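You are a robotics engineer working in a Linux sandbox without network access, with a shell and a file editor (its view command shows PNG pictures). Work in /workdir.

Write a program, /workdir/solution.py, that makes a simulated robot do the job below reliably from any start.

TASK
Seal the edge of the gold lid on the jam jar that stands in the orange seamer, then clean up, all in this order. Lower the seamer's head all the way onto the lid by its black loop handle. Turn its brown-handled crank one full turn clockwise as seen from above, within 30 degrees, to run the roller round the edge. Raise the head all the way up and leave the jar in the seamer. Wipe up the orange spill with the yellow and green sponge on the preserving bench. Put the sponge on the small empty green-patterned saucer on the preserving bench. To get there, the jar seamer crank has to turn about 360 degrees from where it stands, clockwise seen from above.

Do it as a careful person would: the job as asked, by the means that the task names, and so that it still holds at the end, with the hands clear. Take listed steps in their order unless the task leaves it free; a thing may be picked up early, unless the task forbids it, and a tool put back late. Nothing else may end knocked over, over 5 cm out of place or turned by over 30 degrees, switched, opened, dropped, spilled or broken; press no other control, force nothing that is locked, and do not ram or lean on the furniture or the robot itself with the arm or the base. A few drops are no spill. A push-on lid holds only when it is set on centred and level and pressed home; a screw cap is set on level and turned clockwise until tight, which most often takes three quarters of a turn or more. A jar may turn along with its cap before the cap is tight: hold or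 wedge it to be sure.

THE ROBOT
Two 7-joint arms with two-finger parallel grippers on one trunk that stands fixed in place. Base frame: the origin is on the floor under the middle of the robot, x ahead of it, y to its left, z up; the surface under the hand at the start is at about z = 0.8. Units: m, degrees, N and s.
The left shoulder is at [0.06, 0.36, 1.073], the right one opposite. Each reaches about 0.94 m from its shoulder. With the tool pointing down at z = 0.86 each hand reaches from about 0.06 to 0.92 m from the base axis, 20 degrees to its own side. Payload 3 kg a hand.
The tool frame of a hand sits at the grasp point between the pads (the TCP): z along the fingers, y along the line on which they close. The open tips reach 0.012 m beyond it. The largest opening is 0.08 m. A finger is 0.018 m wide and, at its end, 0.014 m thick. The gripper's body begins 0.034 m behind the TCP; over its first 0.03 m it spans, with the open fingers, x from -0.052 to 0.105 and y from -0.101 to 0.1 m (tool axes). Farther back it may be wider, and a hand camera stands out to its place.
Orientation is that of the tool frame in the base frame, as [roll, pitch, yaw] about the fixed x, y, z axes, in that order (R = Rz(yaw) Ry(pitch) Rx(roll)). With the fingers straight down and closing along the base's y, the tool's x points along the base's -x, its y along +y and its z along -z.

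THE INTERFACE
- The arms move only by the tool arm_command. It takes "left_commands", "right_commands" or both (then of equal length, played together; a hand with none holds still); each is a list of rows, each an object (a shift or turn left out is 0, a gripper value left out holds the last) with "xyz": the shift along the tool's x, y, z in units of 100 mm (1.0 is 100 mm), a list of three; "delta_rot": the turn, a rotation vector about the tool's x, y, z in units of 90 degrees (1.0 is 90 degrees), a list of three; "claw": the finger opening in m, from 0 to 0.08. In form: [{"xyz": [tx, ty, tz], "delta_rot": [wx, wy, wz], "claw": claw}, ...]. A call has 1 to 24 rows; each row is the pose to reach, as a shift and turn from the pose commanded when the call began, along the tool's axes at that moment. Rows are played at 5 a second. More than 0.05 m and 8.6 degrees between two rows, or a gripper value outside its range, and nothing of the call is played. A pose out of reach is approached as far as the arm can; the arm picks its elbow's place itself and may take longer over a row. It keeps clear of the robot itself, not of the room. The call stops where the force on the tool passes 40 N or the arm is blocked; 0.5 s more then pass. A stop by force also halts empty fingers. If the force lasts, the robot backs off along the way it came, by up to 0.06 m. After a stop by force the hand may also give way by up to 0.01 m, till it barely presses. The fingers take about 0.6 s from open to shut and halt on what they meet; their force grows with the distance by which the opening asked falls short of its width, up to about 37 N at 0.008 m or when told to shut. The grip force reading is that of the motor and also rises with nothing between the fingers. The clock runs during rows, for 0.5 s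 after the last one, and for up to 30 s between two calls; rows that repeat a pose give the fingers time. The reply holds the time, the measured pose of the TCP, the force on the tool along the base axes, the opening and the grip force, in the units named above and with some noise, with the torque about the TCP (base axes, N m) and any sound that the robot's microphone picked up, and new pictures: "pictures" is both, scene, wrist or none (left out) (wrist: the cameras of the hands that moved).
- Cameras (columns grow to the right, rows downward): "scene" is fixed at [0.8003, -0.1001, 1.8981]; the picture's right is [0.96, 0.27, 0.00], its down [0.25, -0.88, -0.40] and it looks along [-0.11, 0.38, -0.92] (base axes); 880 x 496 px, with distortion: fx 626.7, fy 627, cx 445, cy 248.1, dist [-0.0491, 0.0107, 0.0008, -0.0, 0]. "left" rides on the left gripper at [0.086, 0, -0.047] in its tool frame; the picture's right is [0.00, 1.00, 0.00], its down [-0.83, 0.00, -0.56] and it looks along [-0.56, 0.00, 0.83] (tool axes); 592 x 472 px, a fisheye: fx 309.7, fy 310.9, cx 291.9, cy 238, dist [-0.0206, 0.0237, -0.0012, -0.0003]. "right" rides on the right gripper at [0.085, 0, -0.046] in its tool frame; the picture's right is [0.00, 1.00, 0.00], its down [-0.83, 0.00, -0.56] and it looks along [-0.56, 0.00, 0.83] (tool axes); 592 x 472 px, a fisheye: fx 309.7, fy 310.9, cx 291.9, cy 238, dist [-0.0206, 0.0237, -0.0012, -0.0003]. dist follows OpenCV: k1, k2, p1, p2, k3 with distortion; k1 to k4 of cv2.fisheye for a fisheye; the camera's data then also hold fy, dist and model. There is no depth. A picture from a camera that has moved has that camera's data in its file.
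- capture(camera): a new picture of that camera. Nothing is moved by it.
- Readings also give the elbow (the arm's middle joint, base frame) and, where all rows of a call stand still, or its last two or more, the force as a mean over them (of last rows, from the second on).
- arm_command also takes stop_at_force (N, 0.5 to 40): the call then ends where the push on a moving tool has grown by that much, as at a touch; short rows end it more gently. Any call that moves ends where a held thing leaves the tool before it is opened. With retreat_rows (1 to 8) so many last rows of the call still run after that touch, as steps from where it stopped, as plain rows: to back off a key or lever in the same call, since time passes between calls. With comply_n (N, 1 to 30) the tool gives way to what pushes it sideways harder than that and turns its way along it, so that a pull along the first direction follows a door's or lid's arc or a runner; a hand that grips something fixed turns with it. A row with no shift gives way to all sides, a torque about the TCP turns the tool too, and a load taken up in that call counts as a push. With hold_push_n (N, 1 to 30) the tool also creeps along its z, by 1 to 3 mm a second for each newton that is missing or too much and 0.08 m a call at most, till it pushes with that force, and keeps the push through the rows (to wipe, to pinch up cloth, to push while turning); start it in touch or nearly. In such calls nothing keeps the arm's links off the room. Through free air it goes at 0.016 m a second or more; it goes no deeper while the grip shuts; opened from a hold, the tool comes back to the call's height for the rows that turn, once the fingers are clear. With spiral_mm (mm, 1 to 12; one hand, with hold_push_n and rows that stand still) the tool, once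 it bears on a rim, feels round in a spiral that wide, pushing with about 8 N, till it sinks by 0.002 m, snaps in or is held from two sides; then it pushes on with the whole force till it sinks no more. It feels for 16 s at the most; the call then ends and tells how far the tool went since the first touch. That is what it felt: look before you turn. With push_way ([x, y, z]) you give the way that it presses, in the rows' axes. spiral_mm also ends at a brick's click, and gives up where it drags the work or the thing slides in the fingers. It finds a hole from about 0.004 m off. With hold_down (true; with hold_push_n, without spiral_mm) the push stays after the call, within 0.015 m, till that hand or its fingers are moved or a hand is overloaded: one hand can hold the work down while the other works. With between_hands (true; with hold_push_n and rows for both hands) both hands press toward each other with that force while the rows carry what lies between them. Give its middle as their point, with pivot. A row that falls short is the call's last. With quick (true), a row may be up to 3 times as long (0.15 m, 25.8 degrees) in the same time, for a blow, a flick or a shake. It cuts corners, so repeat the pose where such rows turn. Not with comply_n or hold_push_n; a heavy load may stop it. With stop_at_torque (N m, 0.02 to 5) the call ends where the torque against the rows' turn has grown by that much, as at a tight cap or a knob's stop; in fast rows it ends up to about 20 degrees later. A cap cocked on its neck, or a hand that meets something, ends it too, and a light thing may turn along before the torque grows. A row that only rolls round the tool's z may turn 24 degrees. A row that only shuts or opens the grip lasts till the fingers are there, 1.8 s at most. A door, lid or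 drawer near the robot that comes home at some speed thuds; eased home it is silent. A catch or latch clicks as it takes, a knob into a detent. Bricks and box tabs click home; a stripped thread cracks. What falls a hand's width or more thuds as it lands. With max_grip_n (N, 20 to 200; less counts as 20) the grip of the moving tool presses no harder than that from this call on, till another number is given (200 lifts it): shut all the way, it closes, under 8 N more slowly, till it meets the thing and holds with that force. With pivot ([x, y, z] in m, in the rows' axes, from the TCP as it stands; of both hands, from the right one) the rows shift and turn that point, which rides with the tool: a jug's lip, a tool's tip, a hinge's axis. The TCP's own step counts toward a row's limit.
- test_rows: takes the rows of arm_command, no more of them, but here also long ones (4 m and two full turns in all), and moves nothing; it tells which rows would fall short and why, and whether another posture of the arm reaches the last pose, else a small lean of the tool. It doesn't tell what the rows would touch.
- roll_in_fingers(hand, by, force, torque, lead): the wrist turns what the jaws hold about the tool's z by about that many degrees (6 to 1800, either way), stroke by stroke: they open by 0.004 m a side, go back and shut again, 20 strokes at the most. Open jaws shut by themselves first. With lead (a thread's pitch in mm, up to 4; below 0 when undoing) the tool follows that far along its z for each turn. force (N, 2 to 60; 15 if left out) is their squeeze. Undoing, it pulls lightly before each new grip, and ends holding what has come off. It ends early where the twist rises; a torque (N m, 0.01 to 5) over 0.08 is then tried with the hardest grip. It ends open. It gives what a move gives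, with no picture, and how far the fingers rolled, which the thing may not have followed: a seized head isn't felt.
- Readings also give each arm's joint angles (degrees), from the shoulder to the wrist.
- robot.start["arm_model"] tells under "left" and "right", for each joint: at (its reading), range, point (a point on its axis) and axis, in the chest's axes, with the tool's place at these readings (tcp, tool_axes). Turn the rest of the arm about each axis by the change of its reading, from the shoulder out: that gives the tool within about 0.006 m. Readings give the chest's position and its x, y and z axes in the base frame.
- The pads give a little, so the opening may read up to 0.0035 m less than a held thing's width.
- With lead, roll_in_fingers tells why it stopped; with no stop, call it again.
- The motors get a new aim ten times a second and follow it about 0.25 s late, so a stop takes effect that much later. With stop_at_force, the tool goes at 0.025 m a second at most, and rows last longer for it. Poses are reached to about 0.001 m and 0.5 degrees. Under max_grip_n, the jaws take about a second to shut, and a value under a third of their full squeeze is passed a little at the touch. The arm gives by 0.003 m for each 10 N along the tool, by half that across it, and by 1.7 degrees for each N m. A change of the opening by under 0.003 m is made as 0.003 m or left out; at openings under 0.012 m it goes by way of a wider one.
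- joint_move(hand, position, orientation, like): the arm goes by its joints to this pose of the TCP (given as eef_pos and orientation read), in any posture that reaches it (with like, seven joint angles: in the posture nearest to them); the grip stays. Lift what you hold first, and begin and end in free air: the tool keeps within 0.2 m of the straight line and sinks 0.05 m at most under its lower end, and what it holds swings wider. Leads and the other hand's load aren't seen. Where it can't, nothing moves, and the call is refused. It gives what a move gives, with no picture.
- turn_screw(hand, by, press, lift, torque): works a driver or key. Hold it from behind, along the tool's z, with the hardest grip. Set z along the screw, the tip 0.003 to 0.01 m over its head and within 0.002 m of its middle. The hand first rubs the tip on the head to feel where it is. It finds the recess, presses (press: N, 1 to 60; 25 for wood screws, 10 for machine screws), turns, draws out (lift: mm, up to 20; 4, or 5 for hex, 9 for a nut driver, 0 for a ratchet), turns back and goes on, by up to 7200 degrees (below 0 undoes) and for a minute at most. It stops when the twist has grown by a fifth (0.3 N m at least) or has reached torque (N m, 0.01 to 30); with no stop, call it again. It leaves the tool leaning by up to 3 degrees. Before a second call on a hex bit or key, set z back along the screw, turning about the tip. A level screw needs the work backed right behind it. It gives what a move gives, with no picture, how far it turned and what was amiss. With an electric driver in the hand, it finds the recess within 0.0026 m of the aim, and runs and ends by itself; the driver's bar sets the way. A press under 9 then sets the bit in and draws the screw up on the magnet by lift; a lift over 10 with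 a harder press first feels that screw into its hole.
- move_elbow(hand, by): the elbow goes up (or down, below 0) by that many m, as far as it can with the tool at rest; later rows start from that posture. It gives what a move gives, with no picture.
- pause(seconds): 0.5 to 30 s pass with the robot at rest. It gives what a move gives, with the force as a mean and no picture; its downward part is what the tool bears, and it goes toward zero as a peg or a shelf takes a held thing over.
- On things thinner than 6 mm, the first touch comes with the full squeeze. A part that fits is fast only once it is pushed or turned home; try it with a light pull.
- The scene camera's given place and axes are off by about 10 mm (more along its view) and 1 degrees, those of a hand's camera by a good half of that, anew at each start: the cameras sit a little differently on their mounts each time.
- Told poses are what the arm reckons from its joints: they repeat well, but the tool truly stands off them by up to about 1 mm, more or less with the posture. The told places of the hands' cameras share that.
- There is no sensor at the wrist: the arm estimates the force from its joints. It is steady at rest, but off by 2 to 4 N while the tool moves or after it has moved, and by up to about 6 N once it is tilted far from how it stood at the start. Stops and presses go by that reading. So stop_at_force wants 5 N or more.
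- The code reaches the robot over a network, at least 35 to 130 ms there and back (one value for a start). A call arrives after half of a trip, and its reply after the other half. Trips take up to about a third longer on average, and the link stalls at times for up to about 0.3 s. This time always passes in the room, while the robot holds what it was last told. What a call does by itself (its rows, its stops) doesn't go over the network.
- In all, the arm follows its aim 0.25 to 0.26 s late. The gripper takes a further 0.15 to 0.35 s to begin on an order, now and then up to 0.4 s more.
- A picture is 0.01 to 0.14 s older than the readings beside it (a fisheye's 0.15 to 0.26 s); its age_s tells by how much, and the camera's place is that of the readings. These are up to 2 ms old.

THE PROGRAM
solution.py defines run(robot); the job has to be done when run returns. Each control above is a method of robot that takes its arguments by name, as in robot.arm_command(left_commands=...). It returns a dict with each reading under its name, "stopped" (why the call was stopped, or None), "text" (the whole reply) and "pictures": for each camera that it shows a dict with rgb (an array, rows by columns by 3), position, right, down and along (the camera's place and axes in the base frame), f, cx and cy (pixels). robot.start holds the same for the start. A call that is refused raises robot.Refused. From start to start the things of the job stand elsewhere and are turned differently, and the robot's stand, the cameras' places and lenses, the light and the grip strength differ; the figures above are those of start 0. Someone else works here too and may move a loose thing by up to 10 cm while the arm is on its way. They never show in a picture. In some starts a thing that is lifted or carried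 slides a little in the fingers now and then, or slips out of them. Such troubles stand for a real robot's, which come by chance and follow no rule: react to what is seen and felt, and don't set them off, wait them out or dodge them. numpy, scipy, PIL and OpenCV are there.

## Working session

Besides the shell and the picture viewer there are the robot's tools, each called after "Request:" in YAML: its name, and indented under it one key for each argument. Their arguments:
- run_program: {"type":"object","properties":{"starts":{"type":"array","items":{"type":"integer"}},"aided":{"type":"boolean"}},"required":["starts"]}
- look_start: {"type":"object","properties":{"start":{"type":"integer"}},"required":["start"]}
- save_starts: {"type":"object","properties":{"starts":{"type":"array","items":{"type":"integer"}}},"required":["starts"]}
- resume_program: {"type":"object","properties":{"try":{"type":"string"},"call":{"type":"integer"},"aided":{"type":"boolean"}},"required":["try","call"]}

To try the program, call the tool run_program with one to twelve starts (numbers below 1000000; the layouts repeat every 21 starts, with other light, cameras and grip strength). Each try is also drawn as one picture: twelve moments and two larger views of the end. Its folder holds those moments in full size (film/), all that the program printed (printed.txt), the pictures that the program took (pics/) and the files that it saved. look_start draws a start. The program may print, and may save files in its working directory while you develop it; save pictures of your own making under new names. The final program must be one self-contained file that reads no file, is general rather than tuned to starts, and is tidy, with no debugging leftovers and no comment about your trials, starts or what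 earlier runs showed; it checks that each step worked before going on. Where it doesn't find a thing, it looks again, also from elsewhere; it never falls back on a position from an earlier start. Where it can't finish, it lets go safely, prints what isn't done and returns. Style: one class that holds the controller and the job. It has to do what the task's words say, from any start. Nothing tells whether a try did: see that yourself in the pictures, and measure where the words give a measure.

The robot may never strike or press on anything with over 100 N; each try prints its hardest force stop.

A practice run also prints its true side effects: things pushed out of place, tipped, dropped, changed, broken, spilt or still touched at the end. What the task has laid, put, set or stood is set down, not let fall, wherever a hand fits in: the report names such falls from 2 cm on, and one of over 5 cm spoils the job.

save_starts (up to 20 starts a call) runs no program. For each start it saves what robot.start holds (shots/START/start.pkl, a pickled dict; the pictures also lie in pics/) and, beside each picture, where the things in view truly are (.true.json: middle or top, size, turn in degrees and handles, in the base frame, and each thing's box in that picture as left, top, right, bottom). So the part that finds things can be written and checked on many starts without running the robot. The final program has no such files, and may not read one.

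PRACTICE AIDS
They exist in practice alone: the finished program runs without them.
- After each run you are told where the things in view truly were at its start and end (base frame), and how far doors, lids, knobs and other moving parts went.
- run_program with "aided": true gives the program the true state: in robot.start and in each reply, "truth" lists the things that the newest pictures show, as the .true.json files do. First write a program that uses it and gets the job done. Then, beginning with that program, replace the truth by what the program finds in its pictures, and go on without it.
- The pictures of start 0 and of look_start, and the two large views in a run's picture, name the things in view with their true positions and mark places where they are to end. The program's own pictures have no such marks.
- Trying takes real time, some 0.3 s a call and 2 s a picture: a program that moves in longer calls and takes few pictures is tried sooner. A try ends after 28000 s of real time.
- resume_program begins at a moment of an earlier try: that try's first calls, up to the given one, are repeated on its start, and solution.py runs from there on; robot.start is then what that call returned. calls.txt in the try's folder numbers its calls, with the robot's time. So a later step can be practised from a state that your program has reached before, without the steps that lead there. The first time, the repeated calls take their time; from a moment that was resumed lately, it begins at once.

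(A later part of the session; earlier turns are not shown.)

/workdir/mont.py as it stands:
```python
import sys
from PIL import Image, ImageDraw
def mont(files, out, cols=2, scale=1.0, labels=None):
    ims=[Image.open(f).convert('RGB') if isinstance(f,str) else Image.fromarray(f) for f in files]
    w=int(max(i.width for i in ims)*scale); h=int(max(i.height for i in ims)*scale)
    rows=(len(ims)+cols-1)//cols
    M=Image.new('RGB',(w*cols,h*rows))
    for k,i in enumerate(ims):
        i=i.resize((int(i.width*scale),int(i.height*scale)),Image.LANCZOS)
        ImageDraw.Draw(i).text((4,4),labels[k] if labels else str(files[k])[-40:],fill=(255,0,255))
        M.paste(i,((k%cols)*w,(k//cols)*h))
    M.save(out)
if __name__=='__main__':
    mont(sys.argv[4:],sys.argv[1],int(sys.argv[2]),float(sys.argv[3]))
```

View /workdir/v/a.png

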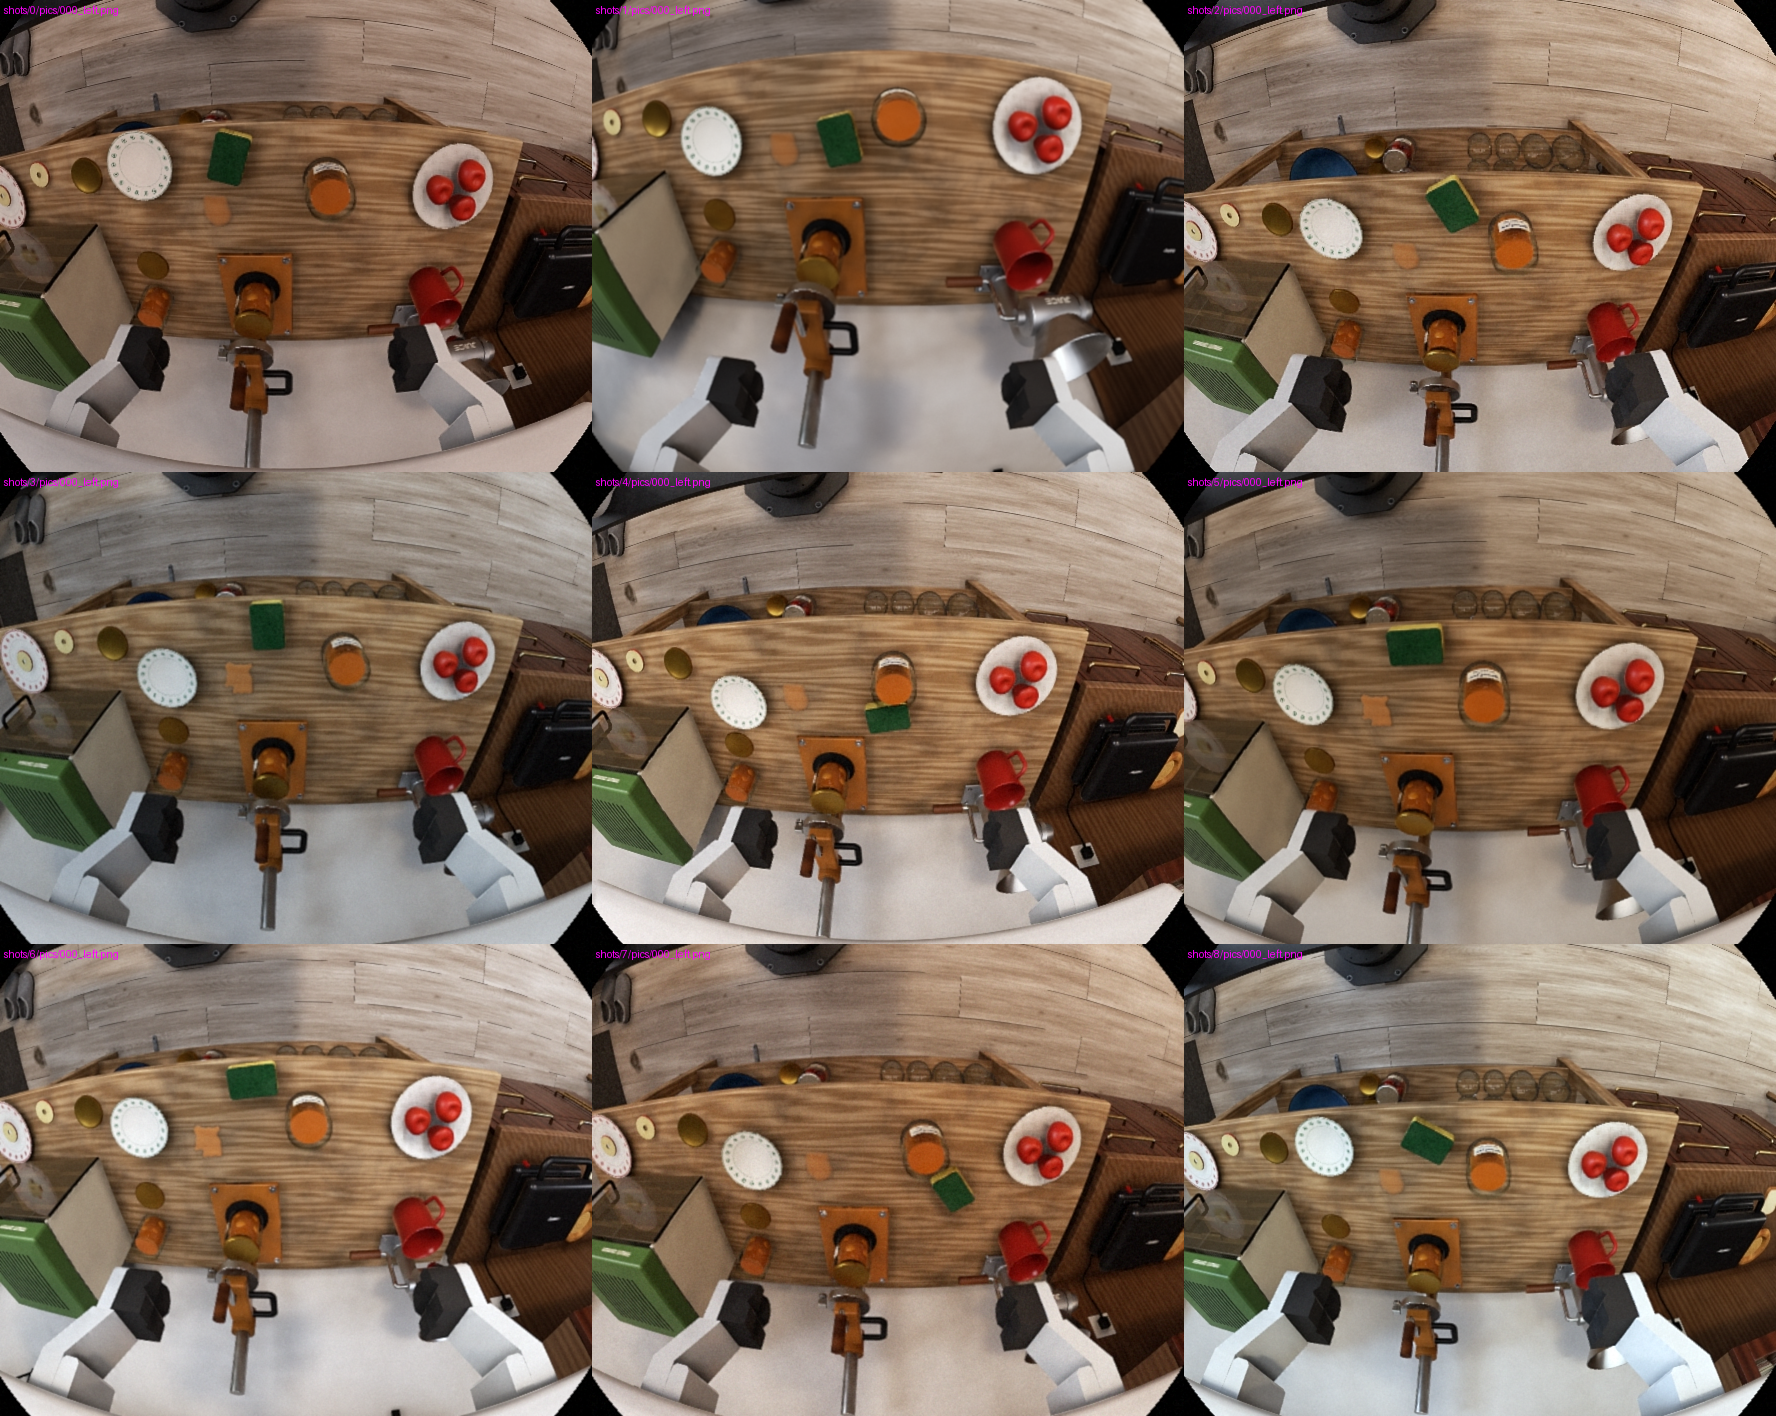

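View /workdir/v/b.png

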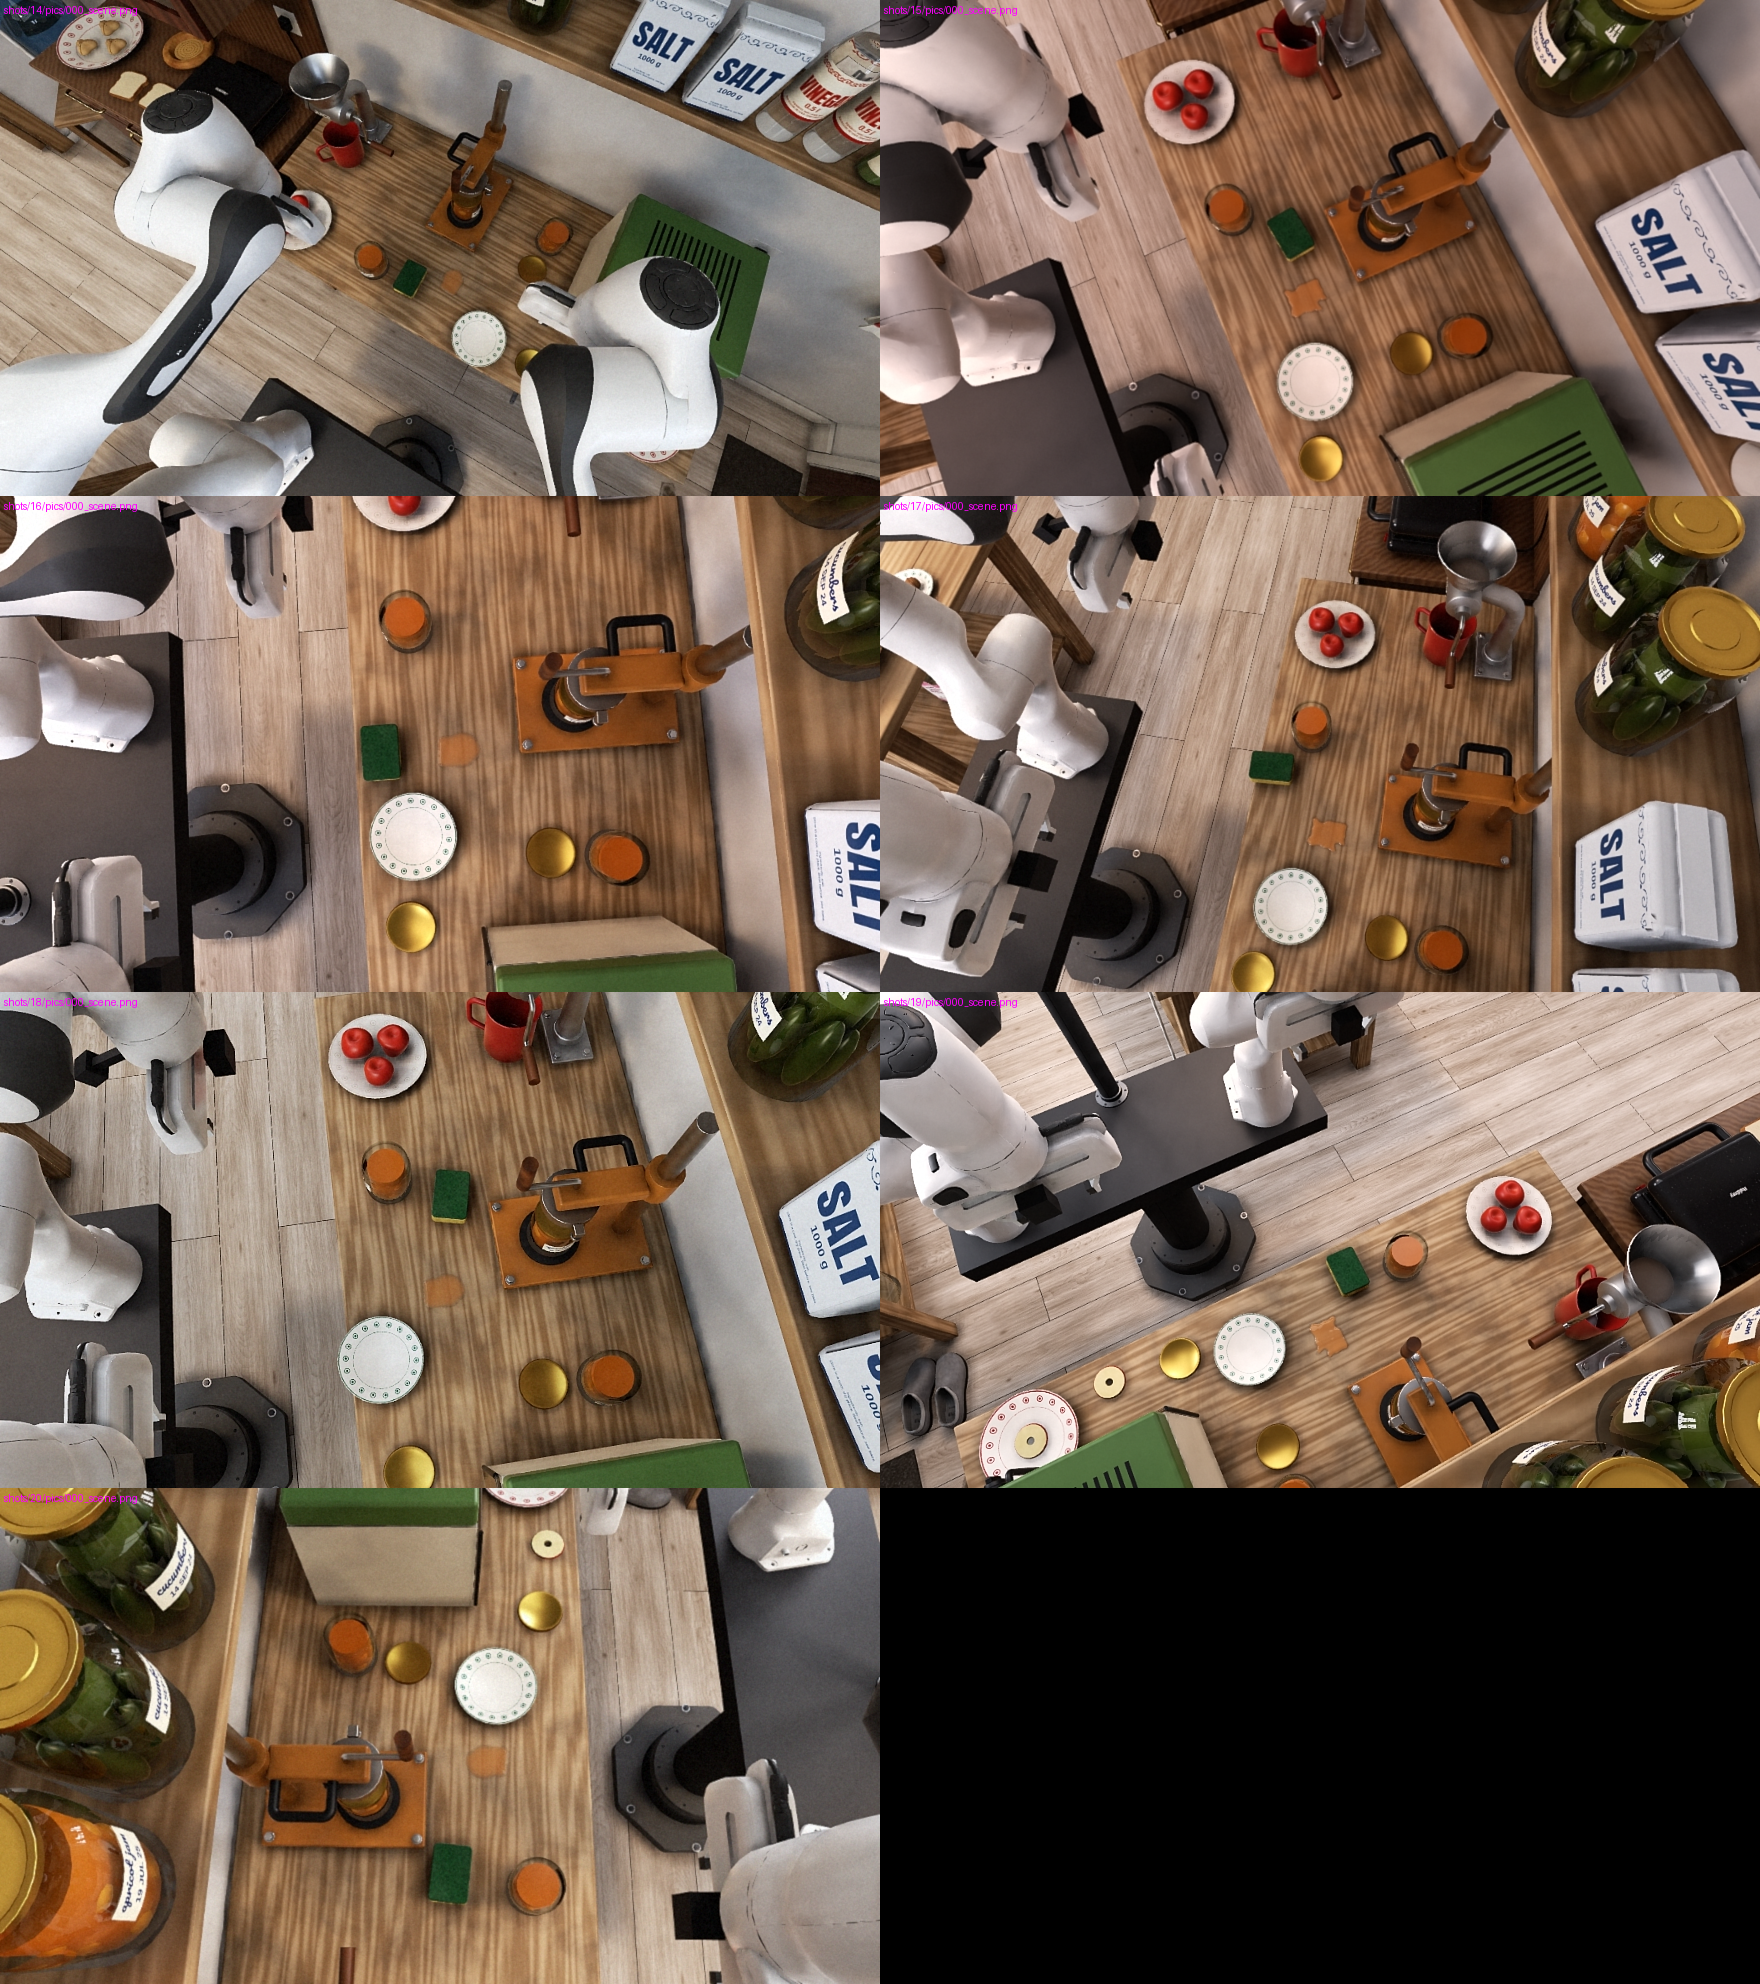

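```bash
cd /workdir; cat > crop.py <<'EOF'
import sys
from PIL import Image
def crops(specs,out,H=600):
    ims=[]
    for f,b in specs:
        i=Image.open(f).convert('RGB').crop(b); s=H/i.height
        ims.append(i.resize((int(i.width*s),H),Image.LANCZOS))
    M=Image.new('RGB',(sum(i.width for i in ims),H)); x=0
    for i in ims: M.paste(i,(x,0)); x+=i.width
    M.save(out)
EOF
python3 -c "
from crop import crops
crops([('shots/15/pics/000_scene.png',(430,90,650,300)),('shots/11/pics/000_scene.png',(450,70,610,260)),('shots/20/pics/000_scene.png',(210,210,450,390))],'v/a.png',560)
crops([('shots/17/pics/000_scene.png',(130,0,310,140)),('shots/18/pics/000_scene.png',(60,0,260,180)),('shots/17/pics/000_scene.png',(0,230,220,496))],'v/b.png',450)
"
```

```text
(no output)
```

View /workdir/v/a.png

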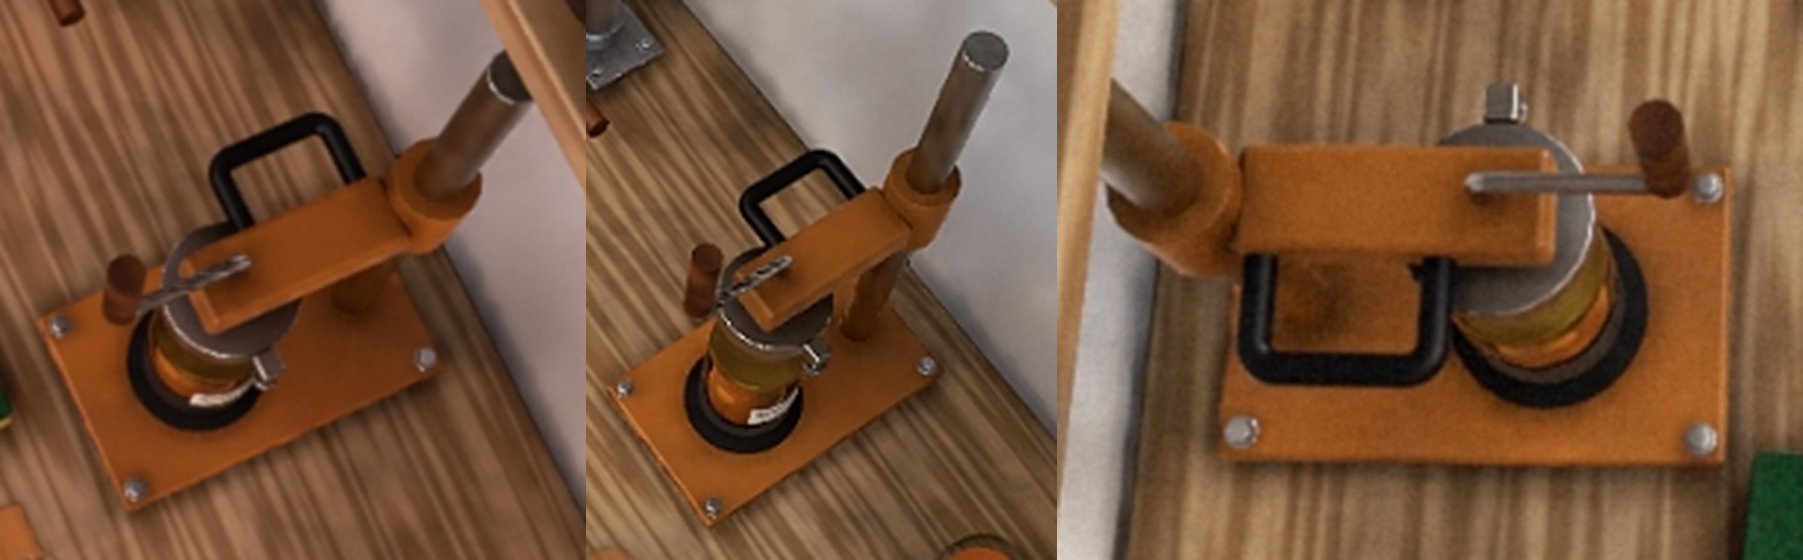

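View /workdir/v/b.png

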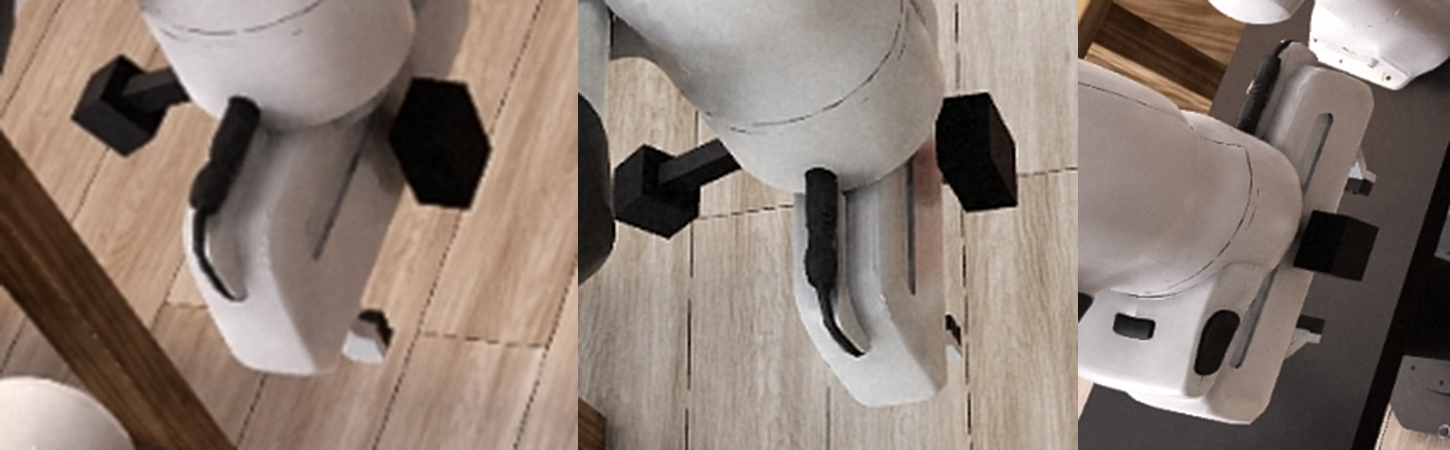

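```bash
cd /workdir; cat > base.py <<'EOF'
import numpy as np, cv2, pickle
from scipy.spatial.transform import Rotation as Rot

def rpy(o): return Rot.from_euler('xyz', o, degrees=True).as_matrix()
def to_rpy(R): return Rot.from_matrix(R).as_euler('xyz', degrees=True)
def rv(v): return Rot.from_rotvec(v).as_matrix()
def unit(v): v=np.asarray(v,float); return v/np.linalg.norm(v)
def frame(z, xhint):
    z=unit(z); x=np.asarray(xhint,float); x=unit(x-z*(x@z)); return np.c_[x,np.cross(z,x),z]
def aim(yaw,pitch,roll=0,up=True):
    """z heading yaw, pitch below horizontal; camera on top when up."""
    y,p=np.radians([yaw,pitch])
    z=np.array([np.cos(p)*np.cos(y),np.cos(p)*np.sin(y),-np.sin(p)])
    x=np.array([np.sin(p)*np.cos(y),np.sin(p)*np.sin(y),np.cos(p)])
    if not up: x=-x
    return np.c_[x,np.cross(z,x),z]@rv([0,0,np.radians(roll)])

class Kin:
    def __init__(s,start,hand):
        m=start['arm_model'][hand]
        s.at=np.radians(m['at']); s.lim=np.radians(m['range']); s.P=np.array(m['point'])+start['chest position']
        s.A=np.array([unit(a) for a in m['axis']]); s.tcp=np.array(m['tcp'])+start['chest position']
        s.R=Rot.from_matrix(np.array(m['tool_axes']).T).as_matrix()
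    def fk(s,q,full=False):
        R=np.eye(3); t=np.zeros(3); Ps=[];As=[]
        for i in range(7):
            p=R@s.P[i]+t; a=R@s.A[i]; Ps.append(p);As.append(a)
            Q=rv(a*(q[i]-s.at[i])); R=Q@R; t=Q@(t-p)+p
        p=R@s.tcp+t
        if full:
            J=np.array([np.r_[np.cross(a,p-c),a] for a,c in zip(As,Ps)]).T
            return p,R@s.R,J,Ps
        return p,R@s.R
    def ik(s,p,R,q0,n=200,pull=None):
        q=np.array(q0,float)
        for k in range(n):
            pp,RR,J,_=s.fk(q,True)
            e=np.r_[p-pp,0.3*Rot.from_matrix(R@RR.T).as_rotvec()]
            J=J*np.r_[1,1,1,.3,.3,.3][:,None]
            Ji=J.T@np.linalg.inv(J@J.T+2e-4*np.eye(6))
            dq=Ji@e
            if pull is not None and k<n-60: dq+=0.2*(np.eye(7)-Ji@J)@(pull-q)
            dq*=min(1,0.2/max(np.abs(dq).max(),1e-9))
            q=np.clip(q+dq,s.lim[:,0],s.lim[:,1])
            if np.abs(dq).max()<1e-5: break
        pp,RR=s.fk(q)
        return q,np.linalg.norm(p-pp),np.degrees(np.linalg.norm(Rot.from_matrix(R@RR.T).as_rotvec()))

class Cam:
    def __init__(s,d):
        s.rgb=d.get('rgb'); s.pos=np.array(d['position'],float)
        s.R=Rot.from_matrix(np.c_[d['right'],d['down'],d['along']]).as_matrix()
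        s.K=np.array([[d['f'],0,d['cx']],[0,d.get('fy',d['f']),d['cy']],[0,0,1.]]); s.D=np.array(d['dist'],float); s.fish=d['model']=='fisheye'
    def project(s,P):
        P=np.asarray(P,float); c=(P.reshape(-1,3)-s.pos)@s.R
        if s.fish:
            r=np.hypot(c[:,0],c[:,1])+1e-12; th=np.arctan2(r,c[:,2]); t2=th*th; k=s.D
            u=c[:,:2]*(th*(1+t2*(k[0]+t2*(k[1]+t2*(k[2]+t2*k[3]))))/r)[:,None]
            uv=u*[s.K[0,0],s.K[1,1]]+s.K[:2,2]
        else:
            uv=cv2.projectPoints(c,np.zeros(3),np.zeros(3),s.K,s.D)[0].reshape(-1,2)
        return uv.reshape(P.shape[:-1]+(2,))
    def rays(s,uv):
        uv=np.asarray(uv,float); u=uv.reshape(-1,2)
        if s.fish:
            m=(u-s.K[:2,2])/[s.K[0,0],s.K[1,1]]; rd=np.hypot(*m.T)+1e-12; th=rd.copy(); k=s.D
            for _ in range(10):
                t2=th*th; th=rd/(1+t2*(k[0]+t2*(k[1]+t2*(k[2]+t2*k[3]))))
            c=np.c_[m*(np.sin(th)/rd)[:,None],np.cos(th)]
        else:
            m=cv2.undistortPoints(u.reshape(-1,1,2),s.K,s.D).reshape(-1,2); c=np.c_[m,np.ones(len(m))]; c/=np.linalg.norm(c,axis=1)[:,None]
        return (c@s.R.T).reshape(uv.shape[:-1]+(3,))
    def on_plane(s,uv,z):
        r=s.rays(uv); return s.pos+r*((z-s.pos[2])/r[...,2])[...,None]
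def triangulate(obs):
    A=np.zeros((3,3));b=np.zeros(3)
    for c,uv in obs:
        r=c.rays(uv); M=np.eye(3)-np.outer(r,r); A+=M;b+=M@c.pos
    return np.linalg.solve(A,b)
EOF
cat > k1.py <<'EOF'
from base import *
np.set_printoptions(precision=3,suppress=True,linewidth=150)
d=pickle.load(open('shots/2/start.pkl','rb'))
K=Kin(d,'left'); q0=K.at.copy(); q0[6]=np.radians(-175)
print(K.fk(q0))
for pitch in [10,20,30,40,50]:
  for x in [0.9,0.96,0.985,0.995]:
    q,e,a=K.ik(np.array([x,0.29,1.063]),aim(-4,pitch),q0)
    print(pitch,x,np.degrees(q),round(e,4),round(a,1),K.fk(q,True)[3][3])
EOF
python3 k1.py
python3 - <<'EOF'
from base import *
import json
np.set_printoptions(precision=3,suppress=True,linewidth=150)
# column top and shelf edge from several scene views (same stand: 0.86,0.24 -> starts 0,4,13,14,15,20)
C={s:Cam(json.load(open(f'/workdir/shots/{s}/pics/000_scene.json'))) for s in range(21)}
def sh(s,dx,dy):
    c=C[s]; c.pos=c.pos-[dx,dy,0]; return c
c11=sh(11,0,.1); c5=sh(5,0,.05); c18=sh(18,.05,.05); c9=sh(9,0,.05)
print('column top',triangulate([(C[14],(506,85)),(c11,(586,88)),(c5,(693,124)),(c18,(707,131)),(c9,(483,67))]))
EOF
```

```text
(array([0.375, 0.367, 1.293]), array([[ 0.998,  0.061,  0.   ],
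       [ 0.061, -0.998, -0.   ],
       [-0.   ,  0.   , -1.   ]]))
10 0.9 [  11.642   48.865  -10.813   85.859   -1.672  -33.    -170.537] 0.0049 1.3 [0.348 0.316 1.22 ]
10 0.96 [   7.173   61.381   -6.376   61.81    -2.211  -23.087 -172.438] 0.0 0.0 [0.375 0.329 1.153]
10 0.985 [   5.248   70.739   -3.716   44.249   -2.295  -14.973 -174.325] 0.0 0.0 [0.385 0.335 1.1  ]
10 0.995 [   4.583   80.199   -1.682   26.759    0.005   -6.877 -178.322] 0.0015 0.1 [0.385 0.336 1.046]
20 0.9 [   8.822   43.589   -6.565   88.365   -4.019  -21.862 -172.003] 0.0 0.0 [0.335 0.327 1.246]
20 0.96 [   5.306   55.859   -1.951   65.781   -1.78   -11.626 -176.669] 0.0 0.0 [0.367 0.334 1.182]
20 0.985 [   4.631   63.851   -0.94    51.116   -1.027   -4.958 -178.111] 0.0 0.0 [0.379 0.335 1.138]
20 0.995 [   4.445   68.958   -0.644   41.74    -0.736   -0.691 -178.627] 0.0 0.0 [0.384 0.336 1.11 ]
30 0.9 [   6.206   40.036   -2.202   88.037   -1.869   -8.047 -176.667] 0.0 0.0 [0.325 0.334 1.262]
30 0.96 [   5.107   52.871   -1.044   65.201    0.249    1.941 -179.292] 0.0 0.0 [0.361 0.335 1.198]
30 0.985 [   4.864   61.184   -1.003   50.169    0.763    8.659 -179.805] 0.0 0.0 [0.376 0.335 1.153]
30 0.995 [   4.743   66.689   -1.054   40.147    0.905   13.177 -179.882] 0.0 0.0 [0.382 0.335 1.123]
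40 0.9 [   6.044   38.445   -1.596   84.694    0.284    6.885 -179.016] 0.0 0.0 [0.32  0.335 1.269]
40 0.96 [   5.412   52.638   -1.519   59.881    1.347   17.502 -180.048] 0.0 0.0 [0.36  0.334 1.199]
40 0.985 [   5.029   63.708   -1.602   39.974    1.542   26.337 -180.08 ] 0.0 0.0 [0.379 0.334 1.139]
40 0.995 [   4.366   73.426   -0.289   22.377   -0.059   34.022 -179.558] 0.0055 0.2 [0.386 0.335 1.084]
50 0.9 [   6.278   39.037   -1.934   78.117    1.128   22.875 -179.667] 0.0 0.0 [0.322 0.334 1.267]
50 0.96 [   5.43    56.84    -1.946   47.058    1.727   36.129 -180.072] 0.0 0.0 [0.369 0.333 1.177]
50 0.985 [   4.417   66.64    -0.211   29.796   -0.084   43.071 -179.561] 0.0127 0.5 [0.382 0.335 1.123]
50 0.995 [   4.351   67.442   -0.167   28.719   -0.083   42.866 -179.623] 0.0214 1.0 [0.383 0.336 1.118]
column top [0.975 0.234 1.246]
```

```bash
cd /workdir; cat > ctl.py <<'EOF'
class Ctl:
    def __init__(s,robot,hand='left'):
        s.r=robot; s.h=hand; s.last=robot.start; s.kin=Kin(robot.start,hand) if 'arm_model' in robot.start else None; s.sync()
    def pose(s): return np.array(s.last[s.h+'_eef_pos']),rpy(s.last[s.h+'_orientation'])
    def sync(s): s.p,s.R=s.pose()
    def q(s): return np.radians(s.last[s.h+'_joint angles'])
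    def log(s,tag):
        l=s.last;h=s.h
        print(tag,'t',l['t'],'p',l[h+'_eef_pos'],'err',np.round((s.pose()[0]-s.p)*1000,1),'F',l[h+'_ft_force'],'T',l[h+'_torque'],'w',l[h+'_width'],'g',l[h+'_grasp_force'],'q',l[h+'_joint angles'],'STOP '+str(l['stopped']) if l['stopped'] else '', [x for x in l['text'].split('\n') if not x.startswith(('left_','right_','chest','t:'))])
    def rows(s,poses,claw=None):
        out=[]
        for p,R in poses:
            r={'xyz':(s.R.T@(p-s.p)*10).tolist(),'delta_rot':(Rot.from_matrix(s.R.T@R).as_rotvec(degrees=True)/90).tolist()}
            if claw is not None: r['claw']=claw
            out.append(r)
        return out
    def play(s,poses,claw=None,tag='',**kw):
        for i in range(0,len(poses),24):
            part=poses[i:i+24]
            s.last=s.r.arm_command(**{s.h+'_commands':s.rows(part,claw)},**kw)
            s.p,s.R=part[-1]
            s.log(tag)
            if s.last['stopped']:
                s.sync(); return False
        return True
    def line(s,p,R=None,step=.03,turn=6,frm=None):
        p0,R0=frm or (s.p,s.R); p=np.asarray(p,float); R=R0 if R is None else R
        w=Rot.from_matrix(R0.T@R).as_rotvec()
        n=int(max(1,np.ceil(np.linalg.norm(p-p0)/step),np.ceil(np.degrees(np.linalg.norm(w))/turn)))
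        return [(p0+(p-p0)*k/n,R0@rv(w*k/n)) for k in range(1,n+1)]
    def go(s,p,R=None,claw=None,step=.03,tag='go',**kw): return s.play(s.line(p,R,step),claw,tag,**kw)
    def grip(s,w,**kw): return s.play([(s.p,s.R)]*3,w,'grip',**kw)
    def jm(s,p,R,like=None):
        kw={} if like is None else {'like':list(map(float,like))}
        s.last=s.r.joint_move(hand=s.h,position=list(map(float,p)),orientation=to_rpy(R).tolist(),**kw)
        s.p,s.R=np.asarray(p,float),R; s.log('jm')
    def shot(s,name,cam=None):
        cam=cam or s.h
        r=s.r.capture(camera=cam); d=r['pictures'][cam]
        pickle.dump({'pic':d,'truth':r.get('truth'),'read':{k:v for k,v in s.last.items() if k not in('pictures','truth')}},open(name+'.pkl','wb'))
        return Cam(d)
def truth(rep): return {t['name']:t for t in rep['truth']}
EOF
cat > e1.py <<'EOF'
def run(robot):
    c=Ctl(robot); T=truth(robot.start); print(T.keys())
    P=np.array(T['jar seamer crank']['pivot'])
    c.jm(P+[-.3,0,.2],aim(0,35),[5,0,0,110,0,0,-178])
    c.shot('a')
    c.go(P+[-.25,0,.10],aim(0,20)); c.shot('b')
    c.go(P+[-.2,0,.0],aim(0,0)); c.shot('c')
    c.go(P+[-.2,0,.1],aim(0,-15)); c.shot('d')
    c.go(P+[-.2,.15,.1],aim(-30,10)); c.shot('e')
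    c.go(P+[-.08,.2,.02],aim(-55,0)); c.shot('f'); c.shot('f_s','scene')
    c.go(P+[-.2,.15,.15],aim(-30,10))
    c.go(P+[-.2,-.12,.1],aim(10,10)); c.shot('g')
    c.go(P+[-.15,0,.2],aim(0,40)); c.shot('h')
    c.go(P+[-.25,0,.1],aim(0,60)); c.shot('i'); c.shot('i_s','scene')
    print(robot.test_rows(left_commands=c.rows([(P+[.085,0,.01],aim(-4,30)),(P+[.11,0,.01],aim(-4,30)),(P+[.135,0,.01],aim(-4,30)),(P+[.145,0,.01],aim(-4,30))])))
EOF
cat base.py ctl.py e1.py > solution.py
```

```text
(no output)
```

Request:
run_program:
  starts: [0]
  aided: true

```text
start 0: the program ran to its end; ended at 22 s after 22 calls; force stops 0; side effects: spare sponge was laid on the spill, not wiped over it; picture: runs/003_start0/film.png
truly, at the start (base frame, m): jar seamer head middle [0.89, 0.247, 1.027], slid to 0.04 (shut 0.0, open 0.106); jar seamer crank middle [0.797, 0.233, 1.099], turned to 0.0 degrees (shut 0.0, open 360.0); sponge middle [0.531, 0.21, 0.816]; saucer middle [0.538, 0.019, 0.809], turned -98.0 degrees
truly, at the end (base frame, m): jar seamer head middle [0.89, 0.247, 1.027], slid to 0.04 (shut 0.0, open 0.106); jar seamer crank middle [0.797, 0.233, 1.099], turned to 0.0 degrees (shut 0.0, open 360.0); sponge middle [0.531, 0.21, 0.816]; saucer middle [0.538, 0.019, 0.809], turned -98.0 degrees; canning lid middle [0.86, 0.24, 0.93], turned 0.0 degrees; open apricot jam jar middle [0.58, 0.39, 0.853], turned -90.0 degrees; open apricot jam jar middle [0.86, 0.24, 0.873], turned 0.0 degrees; tomato press crank middle [0.86, 0.534, 0.963], turned to -0.0 degrees (shut 0.0, open 360.0)
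truly, parts that move: jar seamer head slides from 0 (shut) to 106 (open) mm: 40 at the start, 40 to 40 on the way, 40 at the end; jar seamer crank turns from 0 (shut) to 360 (open) degrees: 0 at the start, 0 to 0 on the way, 0 at the end; tomato press crank turns from 0 (shut) to 360 (open) degrees: -0 at the start, -0 to -0 on the way, -0 at the end
 err [-40.3  55.3 -61.7] F [1.1, 0.3, -1.2] T [0.01, -0.01, -0.01] w 0.08 g 0.1 q [7.2, 7.7, -9.2, 93.8, -153.8, -32.7, -25.0]  ['left hand out of reach, approached as far as the arm can: row 2 (row 2: joint 6 at its end (1 is at the shoulder); short by 0.017 m and 3.0 degrees)', "left joints allow a turn about the tool's z of: [190.0, -150.0]"]
go t 21.9 p [0.6431, 0.2974, 1.1619] err [33.1 57.4  9.9] F [1.3, -0.8, -1.4] T [0.17, 0.03, 0.17] w 0.08 g 0.0 q [-19.1, 6.0, 20.4, 98.7, -163.2, -32.6, -17.9]  ['left hand out of reach, approached as far as the arm can: row 2 (row 2: joint 5, 6 at its end (1 is at the shoulder); short by 0.017 m and 3.0 degrees)', "left joints allow a turn about the tool's z of: [190.0, -140.0]"]
{'stopped': None, 'text': 'left hand would fall short: row 1, 2, 3, 4 (row 1: joint 6 at its end (1 is at the shoulder); short by 0.107 m and 9.0 degrees; no clear posture reaches the last pose from here)', 'left hand would fall short': 'row 1, 2, 3, 4 (row 1: joint 6 at its end (1 is at the shoulder); short by 0.107 m and 9.0 degrees; no clear posture reaches the last pose from here)', 'truth': [{'name': 'jar seamer head', 'centre': [0.89, 0.247, 1.027], 'handles': [[0.92, 0.315, 1.037]], 'moves': 'slides', 'axis': [0.0, 0.0, -1.0], 'now': 0.04, 'shut_open': [0.0, 0.106]}, {'name': 'jar seamer crank', 'centre': [0.797, 0.233, 1.099], 'handles': [[0.775, 0.24, 1.129]], 'moves': 'turns', 'axis': [0.0, 0.0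, -1.0], 'pivot': [0.86, 0.24, 1.052], 'now': 0.0, 'shut_open': [0.0, 360.0]}, {'name': 'sponge', 'centre': [0.531, 0.21, 0.816], 'corners': [[0.497, 0.252, 0.803], [0.479, 0.195, 0.803], [0.565, 0.168, 0.803], [0.583, 0.225, 0.803]], 'top_z': 0.832}, {'name': 'saucer', 'centre': [0.538, 0.019, 0.809], 'size': [0.15, 0.143, 0.019], 'yaw': -98.0, 'tilt': 0, 'foot_top_z': [0.8, 0.819]}, {'name': 'canning lid', 'centre': [0.86, 0.24, 0.93], 'size': [0.086, 0.084, 0.007], 'yaw': 0.0, 'tilt': 0, 'foot_top_z': [0.927, 0.934]}, {'name': 'open apricot jam jar', 'centre': [0.58, 0.39, 0.853], 'size': [0.088, 0.088, 0.107], 'yaw': -90.0, 'tilt': 0, 'foot_top_z': [0.8, 0.907]}, {'name': 'open apricot jam jar', 'centre': [0.86, 0.24, 0.873], 'size': [0.088, 0.088, 0.107], 'yaw': 0.0, 'tilt': 0, 'foot_top_z': [0.82, 0.927]}, {'name': 'tomato press crank', 'centre': [0.86, 0.534, 0.963], 'handles': [[0.86, 0.518, 0.949]], 'moves': 'turns', 'axis': [0.0, 1.0, 0.0], 'pivot': [0.86, 0.595, 1.044], 'now': -0.0, 'shut_open': [0.0, 360.0]}], 'pictures': {}}
```

```bash
cd /workdir; ls runs/003_start0 runs/003_start0/pics; cut -c1-330 runs/003_start0/printed.txt | head -14; cat runs/003_start0/calls.txt | cut -c1-200 | head -5; python3 mont.py v/a.png 3 1 runs/003_start0/pics/*left.png
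```

```text
runs/003_start0:
a.pkl
b.pkl
c.pkl
calls.txt
d.pkl
e.pkl
f.pkl
f_s.pkl
film
film.png
g.pkl
h.pkl
i.pkl
i_s.pkl
pics
printed.txt
solution.py

runs/003_start0/pics:
000_left.json
000_left.png
000_right.json
000_right.png
000_scene.json
000_scene.png
002_left.json
002_left.png
005_left.json
005_left.png
007_left.json
007_left.png
009_left.json
009_left.png
011_left.json
011_left.png
014_left.json
014_left.png
015_scene.json
015_scene.png
018_left.json
018_left.png
021_left.json
021_left.png
023_left.json
023_left.png
024_scene.json
024_scene.png
dict_keys(['jar seamer head', 'jar seamer crank', 'sponge', 'saucer'])
jm t 4.3 p [0.5605, 0.2406, 1.2519] err [ 0.5  0.6 -0.1] F [0.7, -0.9, -0.6] T [0.07, 0.23, 0.15] w 0.08 g 0.1 q [4.5, -30.5, 7.0, 143.4, -26.9, 14.4, -144.9]  []
go t 5.8 p [0.6098, 0.2403, 1.1521] err [-0.2  0.3  0.1] F [-0.1, -1.0, 0.9] T [0.22, 0.13, 0.14] w 0.08 g 0.0 q [-66.7, -35.0, 69.0, 148.7, -23.9, -30.5, -128.6]  ["left joints allow a turn about the tool's z of: [90.0, -310.0]"]
go t 6.8 p [0.6149, 0.2402, 1.1429] err [-45.1   0.2  90.9] F [0.0, -0.8, 1.3] T [0.22, 0.24, 0.19] w 0.08 g 0.0 q [-65.3, -25.4, 76.1, 149.7, 1.2, -32.6, -154.8]  ['left hand out of reach, approached as far as the arm can: row 1 (row 1: joint 6 at its end (1 is at the shoulder); short by 0.018 m and 3.0 degrees)', "left joints 
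go t 7.7 p [0.6163, 0.2391, 1.1477] err [-43.7  -0.9  -4.3] F [1.9, -2.8, 0.4] T [0.25, 0.14, 0.41] w 0.08 g 0.1 q [-65.7, -26.9, 75.6, 149.3, -1.0, -32.4, -152.1]  ['left hand out of reach, approached as far as the arm can: row 1 (row 1: joint 6 at its end (1 is at the shoulder); short by 0.02 m and 3.0 degrees)', "left joints 
go t 9.7 p [0.6158, 0.3372, 1.1476] err [-44.2 -52.8  -4.4] F [1.5, -1.8, 0.8] T [0.4, 0.22, 0.12] w 0.08 g 0.1 q [3.5, -1.9, -20.4, 127.3, -96.3, -32.5, -96.3]  ['left hand out of reach, approached as far as the arm can: row 5 (row 5: joint 6 at its end (1 is at the shoulder); short by 0.009 m and 2.0 degrees)', "left joints al
go t 14.1 p [0.6818, 0.4054, 1.03] err [-98.2 -34.6 -42. ] F [1.8, -0.2, 1.1] T [0.38, 0.32, 0.09] w 0.08 g 0.0 q [108.3, -64.8, -113.1, 94.8, -148.7, -32.7, -89.2]  ["left joints allow a turn about the tool's z of: [130.0, -210.0]"]
go t 16.2 p [0.6362, 0.3379, 1.194] err [-23.8 -52.1  -8. ] F [1.6, -0.3, -0.2] T [0.1, 0.1, 0.02] w 0.08 g 0.1 q [83.2, -9.8, -92.2, 110.2, -131.3, -27.9, -61.0]  ["left joints allow a turn about the tool's z of: [170.0, -190.0]"]
go t 18.1 p [0.6433, 0.2714, 1.1788] err [-16.7 151.4  26.8] F [0.5, 0.4, -1.0] T [0.11, 0.13, 0.24] w 0.08 g 0.1 q [46.9, -2.0, -41.8, 107.8, -164.9, -18.1, -12.7]  ['left hand out of reach, approached as far as the arm can: row 3 (row 3: joint 5 at its end (1 is at the shoulder); short by 0.014 m and 2.0 degrees)', "left joint
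go t 20.6 p [0.6697, 0.2953, 1.1903] err [-40.3  55.3 -61.7] F [1.1, 0.3, -1.2] T [0.01, -0.01, -0.01] w 0.08 g 0.1 q [7.2, 7.7, -9.2, 93.8, -153.8, -32.7, -25.0]  ['left hand out of reach, approached as far as the arm can: row 2 (row 2: joint 6 at its end (1 is at the shoulder); short by 0.017 m and 3.0 degrees)', "left joints 
go t 21.9 p [0.6431, 0.2974, 1.1619] err [33.1 57.4  9.9] F [1.3, -0.8, -1.4] T [0.17, 0.03, 0.17] w 0.08 g 0.0 q [-19.1, 6.0, 20.4, 98.7, -163.2, -32.6, -17.9]  ['left hand out of reach, approached as far as the arm can: row 2 (row 2: joint 5, 6 at its end (1 is at the shoulder); short by 0.017 m and 3.0 degrees)', "left joints
{'stopped': None, 'text': 'left hand would fall short: row 1, 2, 3, 4 (row 1: joint 6 at its end (1 is at the shoulder); short by 0.107 m and 9.0 degrees; no clear posture reaches the last pose from here)', 'left hand would fall short': 'row 1, 2, 3, 4 (row 1: joint 6 at its end (1 is at the shoulder); short by 0.107 m and 9.0 d
1 4.3 s joint_move
2 4.3 s capture
3 5.8 s arm_command
4 5.9 s capture
5 6.8 s arm_command
```

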